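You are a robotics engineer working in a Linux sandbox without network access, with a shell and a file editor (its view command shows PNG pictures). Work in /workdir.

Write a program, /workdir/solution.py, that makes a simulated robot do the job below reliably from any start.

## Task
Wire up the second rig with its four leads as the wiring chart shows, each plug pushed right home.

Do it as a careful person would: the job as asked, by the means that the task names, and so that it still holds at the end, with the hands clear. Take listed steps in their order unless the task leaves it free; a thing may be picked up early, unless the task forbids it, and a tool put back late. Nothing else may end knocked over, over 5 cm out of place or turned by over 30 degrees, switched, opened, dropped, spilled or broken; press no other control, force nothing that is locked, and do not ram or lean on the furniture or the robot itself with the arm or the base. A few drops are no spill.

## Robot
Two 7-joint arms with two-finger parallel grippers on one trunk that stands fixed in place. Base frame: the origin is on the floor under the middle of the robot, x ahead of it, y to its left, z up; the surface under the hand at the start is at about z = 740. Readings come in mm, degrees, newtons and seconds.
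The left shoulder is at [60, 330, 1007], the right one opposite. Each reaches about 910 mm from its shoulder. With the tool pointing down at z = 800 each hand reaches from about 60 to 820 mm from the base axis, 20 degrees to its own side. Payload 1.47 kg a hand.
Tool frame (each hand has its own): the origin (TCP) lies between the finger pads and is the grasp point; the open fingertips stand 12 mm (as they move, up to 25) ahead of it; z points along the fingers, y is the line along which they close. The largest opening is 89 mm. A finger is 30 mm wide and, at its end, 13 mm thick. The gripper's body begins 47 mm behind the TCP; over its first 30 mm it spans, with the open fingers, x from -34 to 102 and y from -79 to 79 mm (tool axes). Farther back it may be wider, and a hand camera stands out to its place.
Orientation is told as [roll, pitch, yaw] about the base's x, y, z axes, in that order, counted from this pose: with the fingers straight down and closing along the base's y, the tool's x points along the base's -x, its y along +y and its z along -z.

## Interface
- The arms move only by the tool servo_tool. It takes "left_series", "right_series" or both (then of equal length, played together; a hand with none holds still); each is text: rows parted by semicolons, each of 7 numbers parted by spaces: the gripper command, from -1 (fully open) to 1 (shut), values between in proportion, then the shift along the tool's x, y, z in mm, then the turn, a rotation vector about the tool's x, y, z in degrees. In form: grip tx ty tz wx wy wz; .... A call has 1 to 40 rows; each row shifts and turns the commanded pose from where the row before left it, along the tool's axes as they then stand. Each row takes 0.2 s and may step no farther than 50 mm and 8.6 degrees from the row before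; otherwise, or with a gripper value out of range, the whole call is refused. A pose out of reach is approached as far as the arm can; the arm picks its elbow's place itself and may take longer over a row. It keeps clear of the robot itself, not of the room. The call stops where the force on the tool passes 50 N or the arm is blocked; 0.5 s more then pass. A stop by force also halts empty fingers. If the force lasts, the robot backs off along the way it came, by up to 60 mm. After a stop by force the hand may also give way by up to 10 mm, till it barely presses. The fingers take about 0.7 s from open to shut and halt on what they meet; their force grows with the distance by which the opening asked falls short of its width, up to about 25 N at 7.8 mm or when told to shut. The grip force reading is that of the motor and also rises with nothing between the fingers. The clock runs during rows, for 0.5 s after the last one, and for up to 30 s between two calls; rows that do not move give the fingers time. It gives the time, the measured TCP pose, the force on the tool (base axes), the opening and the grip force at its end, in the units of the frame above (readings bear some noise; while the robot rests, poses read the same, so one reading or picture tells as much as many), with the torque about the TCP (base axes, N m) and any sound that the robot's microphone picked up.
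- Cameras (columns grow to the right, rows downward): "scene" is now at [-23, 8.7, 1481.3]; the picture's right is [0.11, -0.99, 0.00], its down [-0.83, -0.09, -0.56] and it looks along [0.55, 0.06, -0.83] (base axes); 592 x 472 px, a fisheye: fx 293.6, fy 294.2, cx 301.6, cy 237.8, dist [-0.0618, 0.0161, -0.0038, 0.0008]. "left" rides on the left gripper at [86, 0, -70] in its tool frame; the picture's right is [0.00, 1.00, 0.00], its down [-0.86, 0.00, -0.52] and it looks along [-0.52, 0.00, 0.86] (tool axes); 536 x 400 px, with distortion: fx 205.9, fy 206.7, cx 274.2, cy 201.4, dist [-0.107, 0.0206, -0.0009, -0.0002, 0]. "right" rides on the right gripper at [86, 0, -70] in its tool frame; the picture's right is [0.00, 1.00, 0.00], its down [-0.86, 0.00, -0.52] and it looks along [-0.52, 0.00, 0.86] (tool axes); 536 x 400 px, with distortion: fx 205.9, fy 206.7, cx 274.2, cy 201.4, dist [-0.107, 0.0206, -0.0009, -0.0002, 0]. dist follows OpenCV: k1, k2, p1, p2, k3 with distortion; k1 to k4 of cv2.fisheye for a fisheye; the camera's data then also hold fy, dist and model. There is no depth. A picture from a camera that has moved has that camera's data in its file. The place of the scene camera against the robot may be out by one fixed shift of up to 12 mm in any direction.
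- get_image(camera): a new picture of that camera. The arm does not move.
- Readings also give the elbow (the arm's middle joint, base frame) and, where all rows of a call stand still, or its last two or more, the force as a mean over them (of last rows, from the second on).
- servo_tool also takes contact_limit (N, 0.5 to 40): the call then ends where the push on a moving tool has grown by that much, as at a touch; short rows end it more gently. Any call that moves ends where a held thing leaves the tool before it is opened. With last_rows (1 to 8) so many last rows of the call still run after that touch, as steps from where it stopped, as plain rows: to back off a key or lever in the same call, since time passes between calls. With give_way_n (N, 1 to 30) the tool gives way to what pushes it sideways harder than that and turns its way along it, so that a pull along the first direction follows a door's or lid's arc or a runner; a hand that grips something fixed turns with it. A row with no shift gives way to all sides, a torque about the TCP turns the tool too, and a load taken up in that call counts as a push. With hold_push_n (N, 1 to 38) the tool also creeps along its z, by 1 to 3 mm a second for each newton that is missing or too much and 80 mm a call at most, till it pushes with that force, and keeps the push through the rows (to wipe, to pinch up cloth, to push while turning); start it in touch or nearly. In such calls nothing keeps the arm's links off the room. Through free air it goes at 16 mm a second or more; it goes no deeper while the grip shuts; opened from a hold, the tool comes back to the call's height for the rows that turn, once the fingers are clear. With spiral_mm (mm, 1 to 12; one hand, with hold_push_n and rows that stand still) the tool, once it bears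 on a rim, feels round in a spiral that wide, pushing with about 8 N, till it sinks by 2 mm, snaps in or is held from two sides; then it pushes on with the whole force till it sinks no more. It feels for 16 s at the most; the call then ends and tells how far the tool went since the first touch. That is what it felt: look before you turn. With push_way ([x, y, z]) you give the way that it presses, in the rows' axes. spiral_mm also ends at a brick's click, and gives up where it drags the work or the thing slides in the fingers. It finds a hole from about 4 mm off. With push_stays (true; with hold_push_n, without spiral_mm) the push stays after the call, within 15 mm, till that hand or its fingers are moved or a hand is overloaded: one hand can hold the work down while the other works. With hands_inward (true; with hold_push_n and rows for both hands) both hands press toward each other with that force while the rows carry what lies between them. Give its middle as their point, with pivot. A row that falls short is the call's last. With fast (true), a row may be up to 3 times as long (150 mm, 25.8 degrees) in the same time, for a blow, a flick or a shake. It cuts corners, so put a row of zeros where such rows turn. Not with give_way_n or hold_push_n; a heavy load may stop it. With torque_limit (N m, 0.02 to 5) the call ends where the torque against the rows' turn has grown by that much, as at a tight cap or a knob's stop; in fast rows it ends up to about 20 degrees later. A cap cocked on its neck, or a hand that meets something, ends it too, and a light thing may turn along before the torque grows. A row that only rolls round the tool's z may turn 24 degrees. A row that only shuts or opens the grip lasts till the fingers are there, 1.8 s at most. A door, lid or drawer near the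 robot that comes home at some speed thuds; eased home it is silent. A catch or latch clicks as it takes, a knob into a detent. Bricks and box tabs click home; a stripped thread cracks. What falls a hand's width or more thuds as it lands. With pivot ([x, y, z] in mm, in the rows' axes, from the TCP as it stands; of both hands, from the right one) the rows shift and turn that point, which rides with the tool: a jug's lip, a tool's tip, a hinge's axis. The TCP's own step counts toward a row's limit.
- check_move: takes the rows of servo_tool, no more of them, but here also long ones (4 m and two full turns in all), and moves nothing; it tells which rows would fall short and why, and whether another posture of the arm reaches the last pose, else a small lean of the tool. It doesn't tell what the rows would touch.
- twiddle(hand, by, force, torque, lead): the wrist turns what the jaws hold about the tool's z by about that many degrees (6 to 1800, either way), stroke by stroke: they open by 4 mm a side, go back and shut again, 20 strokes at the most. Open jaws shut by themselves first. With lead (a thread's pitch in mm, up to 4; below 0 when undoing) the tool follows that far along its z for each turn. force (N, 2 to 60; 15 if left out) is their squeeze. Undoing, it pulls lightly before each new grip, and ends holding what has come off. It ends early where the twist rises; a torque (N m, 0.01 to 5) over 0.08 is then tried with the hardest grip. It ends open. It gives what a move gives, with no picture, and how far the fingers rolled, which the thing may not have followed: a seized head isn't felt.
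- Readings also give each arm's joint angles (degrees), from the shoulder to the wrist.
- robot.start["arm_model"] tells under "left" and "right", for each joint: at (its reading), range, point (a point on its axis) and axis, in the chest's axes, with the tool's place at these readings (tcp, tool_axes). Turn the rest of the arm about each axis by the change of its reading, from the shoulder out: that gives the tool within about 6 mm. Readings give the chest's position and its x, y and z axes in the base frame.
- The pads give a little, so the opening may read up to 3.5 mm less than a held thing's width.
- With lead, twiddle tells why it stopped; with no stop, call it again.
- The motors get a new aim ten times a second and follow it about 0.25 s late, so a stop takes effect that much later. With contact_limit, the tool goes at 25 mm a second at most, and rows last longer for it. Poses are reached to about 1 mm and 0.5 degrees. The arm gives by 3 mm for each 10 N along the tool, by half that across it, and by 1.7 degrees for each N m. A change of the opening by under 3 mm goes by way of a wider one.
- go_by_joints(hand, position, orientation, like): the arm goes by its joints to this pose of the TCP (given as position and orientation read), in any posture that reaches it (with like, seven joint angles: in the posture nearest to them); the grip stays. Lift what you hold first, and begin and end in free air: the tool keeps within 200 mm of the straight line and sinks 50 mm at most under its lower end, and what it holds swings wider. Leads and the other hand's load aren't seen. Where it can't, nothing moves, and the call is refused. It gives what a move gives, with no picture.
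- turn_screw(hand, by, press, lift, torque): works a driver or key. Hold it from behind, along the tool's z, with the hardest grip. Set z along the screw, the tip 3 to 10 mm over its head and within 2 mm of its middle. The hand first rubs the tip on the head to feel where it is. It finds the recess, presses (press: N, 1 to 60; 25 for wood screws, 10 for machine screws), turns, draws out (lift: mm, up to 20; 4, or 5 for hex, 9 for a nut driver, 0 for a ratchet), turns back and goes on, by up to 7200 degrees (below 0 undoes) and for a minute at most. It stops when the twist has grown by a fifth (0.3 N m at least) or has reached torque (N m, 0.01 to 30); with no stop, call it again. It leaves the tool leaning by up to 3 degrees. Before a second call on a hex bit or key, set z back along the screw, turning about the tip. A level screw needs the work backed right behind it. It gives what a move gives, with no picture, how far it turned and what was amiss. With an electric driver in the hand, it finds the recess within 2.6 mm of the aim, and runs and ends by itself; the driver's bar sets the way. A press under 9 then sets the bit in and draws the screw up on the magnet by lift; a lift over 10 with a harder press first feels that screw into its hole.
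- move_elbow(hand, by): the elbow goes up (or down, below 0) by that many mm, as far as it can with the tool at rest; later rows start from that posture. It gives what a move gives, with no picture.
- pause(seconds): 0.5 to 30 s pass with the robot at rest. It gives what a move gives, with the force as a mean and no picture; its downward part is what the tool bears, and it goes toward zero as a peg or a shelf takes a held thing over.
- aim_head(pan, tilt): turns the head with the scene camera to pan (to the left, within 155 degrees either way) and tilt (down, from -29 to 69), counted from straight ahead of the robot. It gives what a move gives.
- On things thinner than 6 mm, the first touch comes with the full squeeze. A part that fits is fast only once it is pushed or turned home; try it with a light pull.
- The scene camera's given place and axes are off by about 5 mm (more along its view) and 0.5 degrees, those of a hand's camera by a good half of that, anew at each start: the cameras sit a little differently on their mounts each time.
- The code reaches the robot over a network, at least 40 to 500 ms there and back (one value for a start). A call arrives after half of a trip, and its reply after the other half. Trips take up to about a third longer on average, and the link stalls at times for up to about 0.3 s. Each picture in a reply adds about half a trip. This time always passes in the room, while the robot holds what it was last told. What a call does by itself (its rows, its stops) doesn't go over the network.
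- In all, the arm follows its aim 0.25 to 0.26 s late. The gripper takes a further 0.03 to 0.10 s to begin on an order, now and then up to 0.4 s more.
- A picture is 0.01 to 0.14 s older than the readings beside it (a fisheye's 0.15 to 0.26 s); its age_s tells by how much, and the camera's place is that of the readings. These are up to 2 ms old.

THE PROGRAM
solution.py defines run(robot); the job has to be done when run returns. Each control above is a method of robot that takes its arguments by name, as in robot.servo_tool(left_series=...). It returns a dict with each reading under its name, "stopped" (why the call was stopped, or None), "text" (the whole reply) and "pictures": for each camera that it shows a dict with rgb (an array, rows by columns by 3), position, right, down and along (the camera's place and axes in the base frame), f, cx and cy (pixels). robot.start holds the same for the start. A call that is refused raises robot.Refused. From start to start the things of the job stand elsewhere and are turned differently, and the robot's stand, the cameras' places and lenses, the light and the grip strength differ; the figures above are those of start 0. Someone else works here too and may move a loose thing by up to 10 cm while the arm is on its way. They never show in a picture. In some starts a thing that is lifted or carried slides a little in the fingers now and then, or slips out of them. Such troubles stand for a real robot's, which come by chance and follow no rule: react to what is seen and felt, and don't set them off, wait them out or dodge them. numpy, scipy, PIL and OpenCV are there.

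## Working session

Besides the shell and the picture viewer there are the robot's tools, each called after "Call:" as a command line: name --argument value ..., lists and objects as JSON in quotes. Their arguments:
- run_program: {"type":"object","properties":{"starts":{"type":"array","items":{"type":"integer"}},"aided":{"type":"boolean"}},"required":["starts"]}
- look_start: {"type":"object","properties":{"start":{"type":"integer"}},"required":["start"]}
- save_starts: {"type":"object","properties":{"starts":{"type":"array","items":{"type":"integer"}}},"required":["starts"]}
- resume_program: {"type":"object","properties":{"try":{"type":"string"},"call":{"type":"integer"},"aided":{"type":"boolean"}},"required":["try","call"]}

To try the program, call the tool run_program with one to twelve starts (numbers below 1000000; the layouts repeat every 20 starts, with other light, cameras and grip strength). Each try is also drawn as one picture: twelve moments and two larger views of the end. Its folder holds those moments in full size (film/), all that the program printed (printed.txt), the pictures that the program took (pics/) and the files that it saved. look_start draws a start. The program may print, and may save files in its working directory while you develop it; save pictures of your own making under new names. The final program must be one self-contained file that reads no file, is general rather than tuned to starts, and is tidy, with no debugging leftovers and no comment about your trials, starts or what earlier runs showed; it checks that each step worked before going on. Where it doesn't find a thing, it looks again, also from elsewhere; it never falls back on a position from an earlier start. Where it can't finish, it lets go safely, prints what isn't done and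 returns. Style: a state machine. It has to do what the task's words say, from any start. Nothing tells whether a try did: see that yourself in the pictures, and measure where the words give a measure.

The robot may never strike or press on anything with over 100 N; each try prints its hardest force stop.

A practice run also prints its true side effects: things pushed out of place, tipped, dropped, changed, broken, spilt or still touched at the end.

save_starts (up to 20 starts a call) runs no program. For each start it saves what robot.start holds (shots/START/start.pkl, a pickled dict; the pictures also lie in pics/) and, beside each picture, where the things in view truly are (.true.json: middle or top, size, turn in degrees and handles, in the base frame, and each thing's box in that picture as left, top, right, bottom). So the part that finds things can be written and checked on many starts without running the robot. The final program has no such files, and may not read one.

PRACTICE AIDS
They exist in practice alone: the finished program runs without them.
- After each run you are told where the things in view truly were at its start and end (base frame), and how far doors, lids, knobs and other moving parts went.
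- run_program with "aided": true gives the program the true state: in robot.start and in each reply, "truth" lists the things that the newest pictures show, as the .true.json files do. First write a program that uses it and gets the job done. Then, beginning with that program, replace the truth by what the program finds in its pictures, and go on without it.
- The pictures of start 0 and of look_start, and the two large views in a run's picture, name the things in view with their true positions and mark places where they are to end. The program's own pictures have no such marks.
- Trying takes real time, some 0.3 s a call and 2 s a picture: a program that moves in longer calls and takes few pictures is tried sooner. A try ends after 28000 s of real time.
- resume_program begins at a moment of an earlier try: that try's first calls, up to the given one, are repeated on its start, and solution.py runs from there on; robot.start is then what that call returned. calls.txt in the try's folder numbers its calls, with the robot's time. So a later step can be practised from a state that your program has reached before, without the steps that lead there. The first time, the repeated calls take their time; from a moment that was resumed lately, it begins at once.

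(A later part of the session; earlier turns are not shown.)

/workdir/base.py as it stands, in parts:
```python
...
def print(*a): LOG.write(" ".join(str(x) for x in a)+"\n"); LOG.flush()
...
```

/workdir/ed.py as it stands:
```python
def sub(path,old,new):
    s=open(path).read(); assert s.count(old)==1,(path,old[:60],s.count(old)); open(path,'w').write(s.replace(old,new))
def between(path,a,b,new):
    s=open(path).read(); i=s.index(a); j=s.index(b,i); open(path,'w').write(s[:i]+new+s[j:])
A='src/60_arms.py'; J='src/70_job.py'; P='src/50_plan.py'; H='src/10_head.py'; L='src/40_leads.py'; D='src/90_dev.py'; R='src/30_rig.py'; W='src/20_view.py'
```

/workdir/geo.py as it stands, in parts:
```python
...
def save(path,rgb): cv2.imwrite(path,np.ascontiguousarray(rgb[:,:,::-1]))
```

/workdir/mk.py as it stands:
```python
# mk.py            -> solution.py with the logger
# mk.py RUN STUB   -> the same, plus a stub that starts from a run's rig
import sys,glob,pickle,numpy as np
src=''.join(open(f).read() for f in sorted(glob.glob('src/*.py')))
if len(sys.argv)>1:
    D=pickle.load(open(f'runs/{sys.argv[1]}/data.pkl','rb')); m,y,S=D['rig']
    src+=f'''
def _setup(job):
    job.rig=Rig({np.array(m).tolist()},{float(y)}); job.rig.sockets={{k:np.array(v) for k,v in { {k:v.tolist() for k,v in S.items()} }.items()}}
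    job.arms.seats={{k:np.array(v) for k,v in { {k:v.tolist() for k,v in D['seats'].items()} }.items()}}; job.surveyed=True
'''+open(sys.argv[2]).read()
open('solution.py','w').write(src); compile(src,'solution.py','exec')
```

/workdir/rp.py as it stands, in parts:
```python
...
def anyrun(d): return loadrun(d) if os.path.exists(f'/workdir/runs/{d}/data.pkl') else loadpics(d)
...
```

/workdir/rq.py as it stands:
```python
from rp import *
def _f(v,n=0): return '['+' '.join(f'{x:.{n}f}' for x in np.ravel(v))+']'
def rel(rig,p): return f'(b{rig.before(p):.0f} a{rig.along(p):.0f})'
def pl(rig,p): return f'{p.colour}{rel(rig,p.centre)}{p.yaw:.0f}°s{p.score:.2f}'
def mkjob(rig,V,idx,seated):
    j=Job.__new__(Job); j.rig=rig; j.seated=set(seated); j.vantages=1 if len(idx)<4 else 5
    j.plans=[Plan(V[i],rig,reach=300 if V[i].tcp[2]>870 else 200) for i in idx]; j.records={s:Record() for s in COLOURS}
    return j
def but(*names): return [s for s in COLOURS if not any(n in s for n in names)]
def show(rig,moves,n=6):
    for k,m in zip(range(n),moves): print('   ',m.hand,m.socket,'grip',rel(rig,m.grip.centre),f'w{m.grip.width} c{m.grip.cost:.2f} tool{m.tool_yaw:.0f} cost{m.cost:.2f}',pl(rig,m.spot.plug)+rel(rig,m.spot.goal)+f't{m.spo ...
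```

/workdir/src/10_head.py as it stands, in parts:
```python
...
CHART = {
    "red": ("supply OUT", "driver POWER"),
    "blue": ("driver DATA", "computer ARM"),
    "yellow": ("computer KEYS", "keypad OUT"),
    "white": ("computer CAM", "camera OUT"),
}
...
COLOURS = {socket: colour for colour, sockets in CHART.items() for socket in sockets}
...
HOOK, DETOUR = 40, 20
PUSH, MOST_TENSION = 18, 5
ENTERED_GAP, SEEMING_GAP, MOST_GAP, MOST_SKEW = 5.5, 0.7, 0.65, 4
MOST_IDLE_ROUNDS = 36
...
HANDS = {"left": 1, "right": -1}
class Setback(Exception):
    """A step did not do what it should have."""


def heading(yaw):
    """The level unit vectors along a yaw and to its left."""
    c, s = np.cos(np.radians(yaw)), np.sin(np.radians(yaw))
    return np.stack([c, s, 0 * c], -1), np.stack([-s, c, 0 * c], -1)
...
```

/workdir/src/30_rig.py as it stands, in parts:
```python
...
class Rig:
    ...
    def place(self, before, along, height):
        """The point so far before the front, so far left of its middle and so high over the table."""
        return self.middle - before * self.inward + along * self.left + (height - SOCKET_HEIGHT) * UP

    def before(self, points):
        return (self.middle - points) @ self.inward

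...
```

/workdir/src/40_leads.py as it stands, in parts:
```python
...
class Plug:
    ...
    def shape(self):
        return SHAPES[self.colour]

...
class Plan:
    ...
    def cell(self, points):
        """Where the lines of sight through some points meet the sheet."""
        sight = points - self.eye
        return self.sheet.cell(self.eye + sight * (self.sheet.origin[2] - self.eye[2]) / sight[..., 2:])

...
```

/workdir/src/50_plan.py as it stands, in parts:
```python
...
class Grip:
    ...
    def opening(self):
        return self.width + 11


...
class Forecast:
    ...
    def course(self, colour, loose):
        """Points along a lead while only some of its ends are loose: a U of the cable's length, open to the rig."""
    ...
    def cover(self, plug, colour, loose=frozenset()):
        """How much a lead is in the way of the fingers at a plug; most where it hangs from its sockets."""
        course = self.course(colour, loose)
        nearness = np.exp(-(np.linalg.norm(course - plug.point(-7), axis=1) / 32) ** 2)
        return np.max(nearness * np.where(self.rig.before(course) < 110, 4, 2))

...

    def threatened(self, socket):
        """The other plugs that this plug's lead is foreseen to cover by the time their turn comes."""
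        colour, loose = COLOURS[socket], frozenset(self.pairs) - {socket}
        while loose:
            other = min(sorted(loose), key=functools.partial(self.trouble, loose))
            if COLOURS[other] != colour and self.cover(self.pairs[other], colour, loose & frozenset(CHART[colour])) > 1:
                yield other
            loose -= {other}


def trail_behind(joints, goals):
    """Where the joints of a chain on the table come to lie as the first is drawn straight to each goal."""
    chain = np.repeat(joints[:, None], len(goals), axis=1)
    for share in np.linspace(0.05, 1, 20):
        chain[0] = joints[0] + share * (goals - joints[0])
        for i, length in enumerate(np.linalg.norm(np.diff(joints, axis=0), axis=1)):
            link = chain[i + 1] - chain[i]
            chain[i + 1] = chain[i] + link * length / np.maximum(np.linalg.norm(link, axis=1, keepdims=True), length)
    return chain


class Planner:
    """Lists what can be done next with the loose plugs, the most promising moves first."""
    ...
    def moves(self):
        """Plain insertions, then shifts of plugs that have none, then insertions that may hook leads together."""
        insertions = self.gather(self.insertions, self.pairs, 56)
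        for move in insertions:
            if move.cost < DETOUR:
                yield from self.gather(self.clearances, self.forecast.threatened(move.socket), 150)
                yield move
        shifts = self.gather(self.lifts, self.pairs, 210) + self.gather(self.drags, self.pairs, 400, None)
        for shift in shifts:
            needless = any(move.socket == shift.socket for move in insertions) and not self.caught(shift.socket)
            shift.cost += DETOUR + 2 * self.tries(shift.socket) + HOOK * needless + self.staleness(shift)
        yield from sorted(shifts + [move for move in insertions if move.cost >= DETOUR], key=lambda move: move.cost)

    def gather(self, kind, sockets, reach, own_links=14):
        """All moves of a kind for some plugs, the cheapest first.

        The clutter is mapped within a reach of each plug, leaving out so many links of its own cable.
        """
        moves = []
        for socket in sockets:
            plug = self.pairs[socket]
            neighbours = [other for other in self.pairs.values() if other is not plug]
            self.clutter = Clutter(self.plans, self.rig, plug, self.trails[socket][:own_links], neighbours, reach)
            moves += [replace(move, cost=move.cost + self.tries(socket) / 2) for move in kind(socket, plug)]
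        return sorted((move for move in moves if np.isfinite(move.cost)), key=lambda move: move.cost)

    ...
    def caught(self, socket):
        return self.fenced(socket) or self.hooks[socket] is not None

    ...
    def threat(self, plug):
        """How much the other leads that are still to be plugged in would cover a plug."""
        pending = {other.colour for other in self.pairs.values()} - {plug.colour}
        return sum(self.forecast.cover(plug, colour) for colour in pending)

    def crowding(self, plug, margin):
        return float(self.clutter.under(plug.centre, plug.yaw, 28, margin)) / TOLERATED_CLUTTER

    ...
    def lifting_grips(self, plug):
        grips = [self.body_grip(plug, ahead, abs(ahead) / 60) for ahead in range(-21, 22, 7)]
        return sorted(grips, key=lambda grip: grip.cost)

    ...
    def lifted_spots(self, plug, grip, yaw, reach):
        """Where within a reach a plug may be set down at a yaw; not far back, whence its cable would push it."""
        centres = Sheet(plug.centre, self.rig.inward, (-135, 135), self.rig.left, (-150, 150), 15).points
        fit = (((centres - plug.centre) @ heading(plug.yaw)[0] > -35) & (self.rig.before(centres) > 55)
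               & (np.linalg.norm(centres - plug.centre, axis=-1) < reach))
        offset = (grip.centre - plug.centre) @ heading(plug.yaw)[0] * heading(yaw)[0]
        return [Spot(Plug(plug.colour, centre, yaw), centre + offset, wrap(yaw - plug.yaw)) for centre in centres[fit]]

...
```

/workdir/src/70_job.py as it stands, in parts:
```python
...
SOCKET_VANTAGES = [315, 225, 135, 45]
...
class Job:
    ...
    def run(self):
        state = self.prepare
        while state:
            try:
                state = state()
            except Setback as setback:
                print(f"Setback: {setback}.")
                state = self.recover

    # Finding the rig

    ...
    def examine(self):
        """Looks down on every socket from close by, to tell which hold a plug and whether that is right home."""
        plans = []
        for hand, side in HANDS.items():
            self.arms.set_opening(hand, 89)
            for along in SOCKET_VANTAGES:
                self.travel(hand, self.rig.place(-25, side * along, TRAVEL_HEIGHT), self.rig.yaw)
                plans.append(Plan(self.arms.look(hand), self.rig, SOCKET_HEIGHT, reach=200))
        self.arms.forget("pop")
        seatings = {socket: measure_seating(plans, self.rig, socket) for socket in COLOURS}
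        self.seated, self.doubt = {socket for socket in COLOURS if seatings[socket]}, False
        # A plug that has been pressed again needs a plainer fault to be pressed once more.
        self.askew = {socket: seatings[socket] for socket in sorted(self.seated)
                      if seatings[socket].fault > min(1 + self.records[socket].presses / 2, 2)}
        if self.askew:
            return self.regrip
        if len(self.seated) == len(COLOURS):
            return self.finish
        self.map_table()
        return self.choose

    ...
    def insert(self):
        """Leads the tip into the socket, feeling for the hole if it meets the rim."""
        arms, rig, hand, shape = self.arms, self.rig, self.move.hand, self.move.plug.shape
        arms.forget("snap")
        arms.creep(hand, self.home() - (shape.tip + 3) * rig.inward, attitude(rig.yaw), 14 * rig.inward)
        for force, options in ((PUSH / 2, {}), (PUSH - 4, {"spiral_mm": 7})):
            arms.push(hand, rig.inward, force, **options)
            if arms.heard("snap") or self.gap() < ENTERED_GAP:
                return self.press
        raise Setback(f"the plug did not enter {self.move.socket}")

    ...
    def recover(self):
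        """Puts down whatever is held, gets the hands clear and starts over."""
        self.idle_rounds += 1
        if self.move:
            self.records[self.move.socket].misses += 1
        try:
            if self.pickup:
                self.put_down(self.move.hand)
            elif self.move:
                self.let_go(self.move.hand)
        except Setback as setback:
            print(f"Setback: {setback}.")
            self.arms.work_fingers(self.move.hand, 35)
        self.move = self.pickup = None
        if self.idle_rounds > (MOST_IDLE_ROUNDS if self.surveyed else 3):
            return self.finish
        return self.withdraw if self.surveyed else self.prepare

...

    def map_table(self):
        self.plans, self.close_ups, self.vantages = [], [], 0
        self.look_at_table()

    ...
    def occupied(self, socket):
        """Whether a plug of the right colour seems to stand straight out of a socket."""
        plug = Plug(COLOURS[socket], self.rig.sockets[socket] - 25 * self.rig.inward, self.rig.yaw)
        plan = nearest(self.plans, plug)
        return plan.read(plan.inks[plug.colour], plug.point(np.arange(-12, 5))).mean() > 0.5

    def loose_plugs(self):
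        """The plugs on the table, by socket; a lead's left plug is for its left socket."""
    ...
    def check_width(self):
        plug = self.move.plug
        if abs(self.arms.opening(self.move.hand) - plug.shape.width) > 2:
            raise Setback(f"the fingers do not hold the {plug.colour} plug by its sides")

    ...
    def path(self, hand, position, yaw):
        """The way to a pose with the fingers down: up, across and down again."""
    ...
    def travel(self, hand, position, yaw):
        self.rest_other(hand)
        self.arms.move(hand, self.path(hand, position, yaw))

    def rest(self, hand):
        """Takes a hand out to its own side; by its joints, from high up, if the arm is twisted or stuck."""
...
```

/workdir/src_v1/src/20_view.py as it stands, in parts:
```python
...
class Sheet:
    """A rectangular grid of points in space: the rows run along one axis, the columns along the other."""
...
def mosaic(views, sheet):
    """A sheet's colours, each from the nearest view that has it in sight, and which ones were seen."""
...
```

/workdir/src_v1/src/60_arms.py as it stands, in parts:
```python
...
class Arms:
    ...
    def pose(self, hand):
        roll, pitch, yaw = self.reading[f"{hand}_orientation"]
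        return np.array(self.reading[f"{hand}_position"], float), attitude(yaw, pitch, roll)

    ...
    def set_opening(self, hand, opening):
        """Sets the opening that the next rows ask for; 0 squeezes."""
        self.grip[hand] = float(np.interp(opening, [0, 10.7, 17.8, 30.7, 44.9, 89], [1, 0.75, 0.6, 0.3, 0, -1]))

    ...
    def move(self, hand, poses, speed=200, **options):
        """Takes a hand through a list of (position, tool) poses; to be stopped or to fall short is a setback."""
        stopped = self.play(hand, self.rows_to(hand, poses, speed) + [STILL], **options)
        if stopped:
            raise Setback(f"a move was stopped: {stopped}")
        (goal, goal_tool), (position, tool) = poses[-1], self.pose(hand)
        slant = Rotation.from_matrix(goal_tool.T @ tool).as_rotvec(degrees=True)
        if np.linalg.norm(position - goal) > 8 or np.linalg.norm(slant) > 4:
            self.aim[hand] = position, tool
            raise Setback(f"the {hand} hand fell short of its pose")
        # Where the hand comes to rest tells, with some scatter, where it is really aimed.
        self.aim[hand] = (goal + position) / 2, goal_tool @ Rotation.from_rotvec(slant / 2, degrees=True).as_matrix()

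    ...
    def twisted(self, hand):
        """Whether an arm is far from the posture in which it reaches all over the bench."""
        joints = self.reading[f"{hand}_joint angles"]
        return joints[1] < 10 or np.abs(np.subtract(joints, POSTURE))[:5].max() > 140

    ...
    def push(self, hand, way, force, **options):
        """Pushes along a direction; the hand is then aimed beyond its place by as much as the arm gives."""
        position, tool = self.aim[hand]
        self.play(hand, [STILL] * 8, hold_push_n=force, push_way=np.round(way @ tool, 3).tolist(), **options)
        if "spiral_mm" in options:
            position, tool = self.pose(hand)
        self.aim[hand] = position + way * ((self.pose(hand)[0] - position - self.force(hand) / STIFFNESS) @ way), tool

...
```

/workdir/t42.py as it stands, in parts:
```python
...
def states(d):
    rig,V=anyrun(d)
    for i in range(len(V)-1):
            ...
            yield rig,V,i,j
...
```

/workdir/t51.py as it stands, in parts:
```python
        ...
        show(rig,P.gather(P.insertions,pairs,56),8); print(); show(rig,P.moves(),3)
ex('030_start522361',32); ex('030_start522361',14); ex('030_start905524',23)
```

```bash
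cd /workdir; cp -r src src_v2; cat > e60.py <<'E'
from ed import *
sub(H,'ENTERED_GAP, SEEMING_GAP, MOST_GAP, MOST_SKEW = 5.5,','ENTERED_GAP, SEEMING_GAP, MOST_GAP, MOST_SKEW = 6.5,')
sub(H,'''    """A step did not do what it should have."""
''','''    """A step did not do what it should have."""


class Stop(Setback):
    """A move was ended early by what the hand felt."""
''')
sub(A,'raise Setback(f"a move was stopped: {stopped}")','raise Stop(f"a move was stopped: {stopped}")')
sub(J,'''        except Setback as setback:
            record = self.records[self.move.socket]
            record.snags, record.misses = record.snags + 1, record.misses + 1
            raise Setback(f"the {self.move.plug.colour} lead was held back") from setback
''','''        except Stop as stop:
            if self.arms.opening(self.move.hand) < 1:
                raise Setback(f"the {self.move.plug.colour} lead slipped out of the fingers") from stop
            record = self.records[self.move.socket]
            record.snags, record.misses = record.snags + 1, record.misses + 1
            raise Setback(f"the {self.move.plug.colour} lead was held back") from stop
''')
sub(J,'''            arms.push(hand, rig.inward, force, **options)
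            if arms''','''            arms.push(hand, rig.inward, force, **options)
            self.check_width()
            if arms''')
sub(J,'''            self.records[self.move.socket].misses += 1
        try:''','''            self.records[self.move.socket].misses += 1
            # So near the boxes, the plug may have stayed in its socket.
            self.doubt |= self.rig.before(self.arms.pose(self.move.hand)[0]) < 40
        try:''')
sub(J,'''            for along in SOCKET_VANTAGES:
                self.travel(''','''            for along in SOCKET_VANTAGES[::-1] if self.arms.twisted(hand) else SOCKET_VANTAGES:
                self.travel(''') if 0 else None
sub(J,'''            self.arms.set_opening(hand, 89)
            for along in SOCKET_VANTAGES:''','''            self.make_ready(hand)
            for along in SOCKET_VANTAGES:''')
sub(J,'''            self.arms.set_opening(hand, 89)
            if self.arms.twisted(hand):
                self.rest(hand)
            self.arms.move(hand, self.path(hand, self.rig.place(before, HANDS''','''            self.make_ready(hand)
            self.arms.move(hand, self.path(hand, self.rig.place(before, HANDS''')
sub(J,'''    def map_table(self):''','''    def make_ready(self, hand):
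        """Opens the fingers out of the camera's way, and brings a twisted arm back to its posture."""
        self.arms.set_opening(hand, 89)
        if self.arms.twisted(hand):
            self.rest(hand)

    def map_table(self):''')
between(P,'    def threatened(self, socket):','def trail_behind','''    def threats(self, socket):
        """The other plugs that this plug's lead is foreseen to cover by the time their turn comes, and how much."""
        colour, loose, covers = COLOURS[socket], frozenset(self.pairs) - {socket}, {}
        while loose:
            other = min(sorted(loose), key=functools.partial(self.trouble, loose))
            covers[other] = self.cover(self.pairs[other], colour, loose & frozenset(CHART[colour]))
            loose -= {other}
        return {other: cover for other, cover in covers.items() if cover > 1 and COLOURS[other] != colour}


''')
sub(P,'''        for move in insertions:
            if move.cost < DETOUR:
                yield from self.gather(self.clearances, self.forecast.threatened(move.socket), 150)
                yield move
        shifts''','''        yield from self.with_clearances([move for move in insertions if move.cost < DETOUR])
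        shifts''')
sub(P,'''    def gather(self, kind''','''    def with_clearances(self, insertions):
        """Each insertion, after the moves that get other plugs out of its lead's way; worse if there are none."""
        threats = {move.socket: self.forecast.threats(move.socket) for move in insertions}
        clearances = self.gather(self.clearances, sorted(set().union(*threats.values())), 150)
        movable = {move.socket for move in clearances}
        for move in insertions:
            move.cost += sum(cover for socket, cover in threats[move.socket].items() if socket not in movable)
        for move in sorted(insertions, key=lambda move: move.cost):
            yield from (clearance for clearance in clearances if clearance.socket in threats[move.socket])
            yield move

    def gather(self, kind''')
E
python3 e60.py; cat > t52.py <<'E'
from t42 import *
for d in sys.argv[1:]:
    for k,(rig,V,i,j) in enumerate(states(d)):
        if k>5: break
        pairs=j.loose_plugs()
        if not pairs: continue
        P=Planner(rig,j.plans,pairs,j.seated,j.records); ins=[m for m in P.gather(P.insertions,pairs,56) if m.cost<DETOUR]
        if not ins: continue
        old=ins[0]; c0=old.cost; t=time.time(); L=list(P.with_clearances(ins)); t=time.time()-t
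        new=[m for m in L if not m.spot][0]
        if new.socket!=old.socket: print(d[9:],i,f'{t:.1f}s old',old.socket,f'{c0:.1f}->{old.cost:.1f}',{a:round(b,1) for a,b in P.forecast.threats(old.socket).items()},'new',new.socket,f'{new.cost:.1f}',{a:round(b,1) for a,b in P.forecast.threats(new.socket).items()})
E
nproc; ls runs | grep 030 | xargs -P 4 -n 1 python3 t52.py
```

```text
2
267106 14 1.6s old supply OUT 0.5->4.2 {'computer ARM': np.float64(1.1), 'driver DATA': np.float64(2.6)} new keypad OUT 0.5 {}
267106 23 0.5s old driver POWER 0.5->4.3 {'computer ARM': np.float64(1.1), 'driver DATA': np.float64(2.6)} new computer CAM 0.6 {}
311400 14 1.8s old supply OUT 0.5->3.9 {'computer ARM': np.float64(1.4), 'driver DATA': np.float64(1.9)} new computer KEYS 1.2 {'camera OUT': np.float64(2.3)}
311400 17 0.9s old camera OUT 0.5->2.4 {'keypad OUT': np.float64(1.9)} new computer KEYS 1.2 {'camera OUT': np.float64(2.4)}
311400 20 0.4s old driver POWER 0.5->2.5 {'computer ARM': np.float64(1.4), 'driver DATA': np.float64(1.9)} new computer ARM 2.5 {'driver POWER': np.float64(3.9)}
178943 26 0.5s old computer ARM 0.6->4.6 {'supply OUT': np.float64(4.0)} new keypad OUT 3.1 {}
178943 29 0.2s old driver DATA 0.6->4.6 {'supply OUT': np.float64(4.0)} new keypad OUT 3.1 {}
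196351 17 1.2s old supply OUT 0.5->1.9 {'computer ARM': np.float64(2.0), 'driver DATA': np.float64(1.4)} new camera OUT 0.6 {}
389128 14 1.9s old supply OUT 0.6->2.4 {'driver DATA': np.float64(1.9)} new computer KEYS 0.6 {'computer CAM': np.float64(1.4)}
522361 23 0.4s old computer ARM 0.6->1.7 {'supply OUT': np.float64(1.1)} new computer CAM 0.6 {}
522361 26 0.1s old driver DATA 0.6->1.6 {'supply OUT': np.float64(1.0)} new computer CAM 0.6 {}
750947 20 0.5s old computer ARM 0.6->2.4 {'supply OUT': np.float64(1.8)} new computer CAM 0.6 {}
750947 23 0.5s old driver DATA 0.6->2.4 {'supply OUT': np.float64(1.8)} new computer CAM 0.6 {}
842710 14 0.9s old supply OUT 0.5->1.8 {'driver DATA': np.float64(1.3)} new computer KEYS 0.6 {'computer CAM': np.float64(3.3)}
905524 14 0.8s old supply OUT 0.5->1.9 {'computer ARM': np.float64(2.8), 'driver DATA': np.float64(1.4)} new computer KEYS 1.3 {'camera OUT': np.float64(2.7), 'computer CAM': np.float64(1.6)}
905524 17 0.8s old supply OUT 0.5->1.9 {'driver DATA': np.float64(1.4)} new computer KEYS 1.3 {'camera OUT': np.float64(2.7), 'computer CAM': np.float64(1.6)}
905524 20 0.3s old driver POWER 0.5->1.9 {'driver DATA': np.float64(1.4)} new computer KEYS 1.0 {'camera OUT': np.float64(2.6), 'computer CAM': np.float64(1.6)}
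905524 23 0.1s old camera OUT 0.5->4.0 {'keypad OUT': np.float64(3.4)} new computer ARM 0.8 {}
905524 26 0.1s old computer CAM 0.6->4.0 {'keypad OUT': np.float64(3.4)} new computer ARM 0.8 {}
```

```bash
cd /workdir; cat > t53.py <<'E'
from t42 import *
ims=[]
for d,vi,s in [('267106',14,'driver DATA'),('311400',14,'driver DATA'),('311400',17,'keypad OUT'),('178943',26,'supply OUT'),('389128',14,'driver DATA'),('750947',20,'supply OUT'),('905524',23,'keypad OUT'),('196351',17,'driver DATA')]:
    rig,V=anyrun('030_start'+d); j=mkjob(rig,V,[vi,vi+1],[]); j.seated={s for s in COLOURS if j.occupied(s)}
    pairs=j.loose_plugs(); P=Planner(rig,j.plans,pairs,j.seated,j.records); P.gather(P.clearances,[s],150); plug=pairs[s]
    grip=P.lifting_grips(plug)[0]; th=P.threat(plug)
    sp=P.lifted_spots(plug,grip,plug.yaw,100); T=np.array([P.threat(x.plug) for x in sp]); C=np.array([P.crowding(x.plug,4) for x in sp])
    print(d,vi,s,pl(rig,plug),f'grip{grip.cost:.2f} caught{P.caught(s)} threat{th:.1f} spots{len(sp)} lowthreat{(T<max(.7,th/3)).sum()} free{(C<.5).sum()} best free threat {T[C<.5].min() if (C<.5).any() else -1:.2f}')
    sh=Sheet(rig.place(0,0,6),-rig.inward,(-15,290),-rig.left,(-350,350),1/.62)
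    c,sn=mosaic(V[vi:vi+2],sh); c=np.ascontiguousarray(np.clip(c*130/np.median(c[sn]),0,255).astype(np.uint8))
    for x,t,cr in zip(sp,T,C):
        q=sh.cell(x.plug.centre); cv2.circle(c,(round(q[1]),round(q[0])),1,(0,255,0) if t<max(.7,th/3) and cr<.5 else (0,255,255) if cr<.5 else (255,0,255) if t<max(.7,th/3) else (0,0,0),-1)
    for col in CHART:
        if col!=plug.colour and any(p.colour==col for p in pairs.values()):
            cv2.polylines(c,[np.round(sh.cell(P.forecast.course(col,frozenset()))[:,::-1]).astype(np.int32)],False,(40,40,40),1)
    cv2.putText(c,f'{d} v{vi} {s}',(3,c.shape[0]-5),0,.45,(255,255,0),1); ims.append(c)
save('v/a.png',np.vstack([np.hstack(ims[k:k+4]) for k in (0,4)]))
E
python3 t53.py
```

```text
267106 14 driver DATA blue(b89 a284)26°s0.85 grip0.00 caughtFalse threat2.6 spots64 lowthreat34 free46 best free threat 0.00
311400 14 driver DATA blue(b77 a213)-9°s0.83 grip0.00 caughtFalse threat1.9 spots50 lowthreat12 free28 best free threat 0.58
311400 17 keypad OUT yellow(b34 a-233)30°s0.89 grip0.25 caughtFalse threat1.9 spots17 lowthreat12 free2 best free threat 2.94
178943 26 supply OUT red(b68 a126)5°s0.83 grip0.00 caughtTrue threat4.0 spots37 lowthreat12 free21 best free threat 1.56
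389128 14 driver DATA blue(b153 a183)-18°s0.93 grip0.55 caughtFalse threat1.9 spots99 lowthreat37 free49 best free threat 0.99
750947 20 supply OUT red(b126 a69)5°s0.84 grip0.00 caughtFalse threat1.8 spots84 lowthreat17 free49 best free threat 0.73
905524 23 keypad OUT yellow(b52 a-245)32°s0.91 grip0.00 caughtFalse threat3.4 spots27 lowthreat13 free5 best free threat 2.57
196351 17 driver DATA blue(b69 a219)3°s0.85 grip0.00 caughtFalse threat1.4 spots39 lowthreat9 free24 best free threat 0.36
```

View /workdir/v/a.png

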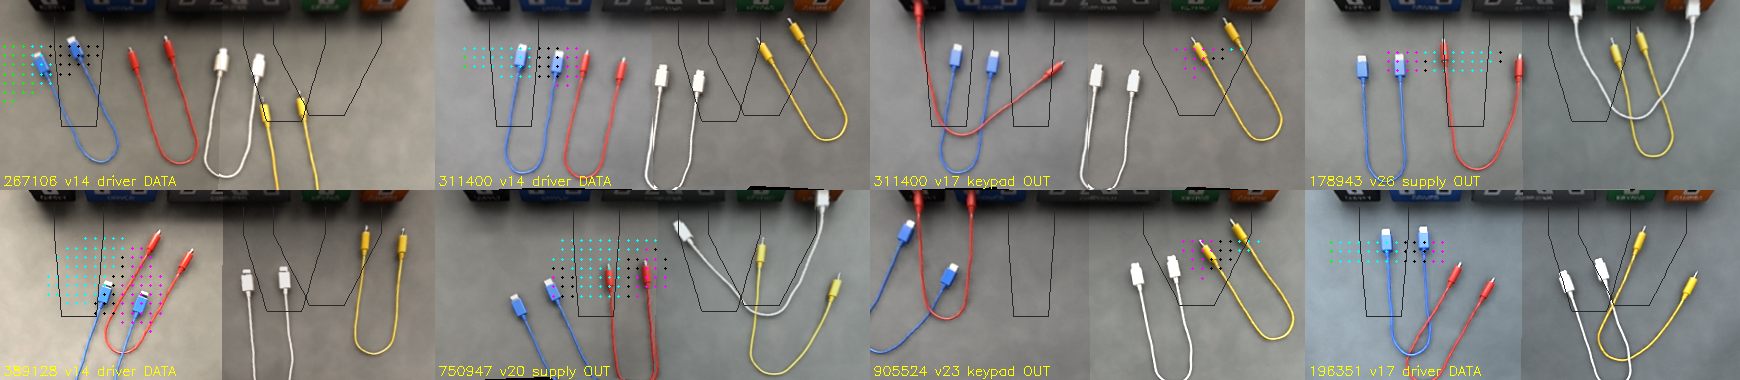

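```bash
cd /workdir; cat > e61.py <<'E'
from ed import *
sub(P,'''            move.cost += sum(cover for socket, cover in threats[move.socket].items() if socket not in movable)
''','''            move.cost += sum(1.5 * (cover - 1) for other, cover in threats[move.socket].items() if other not in movable)
''')
E
python3 e61.py; python3 final.py; python3 mk.py
```

```text
1600 lines
```

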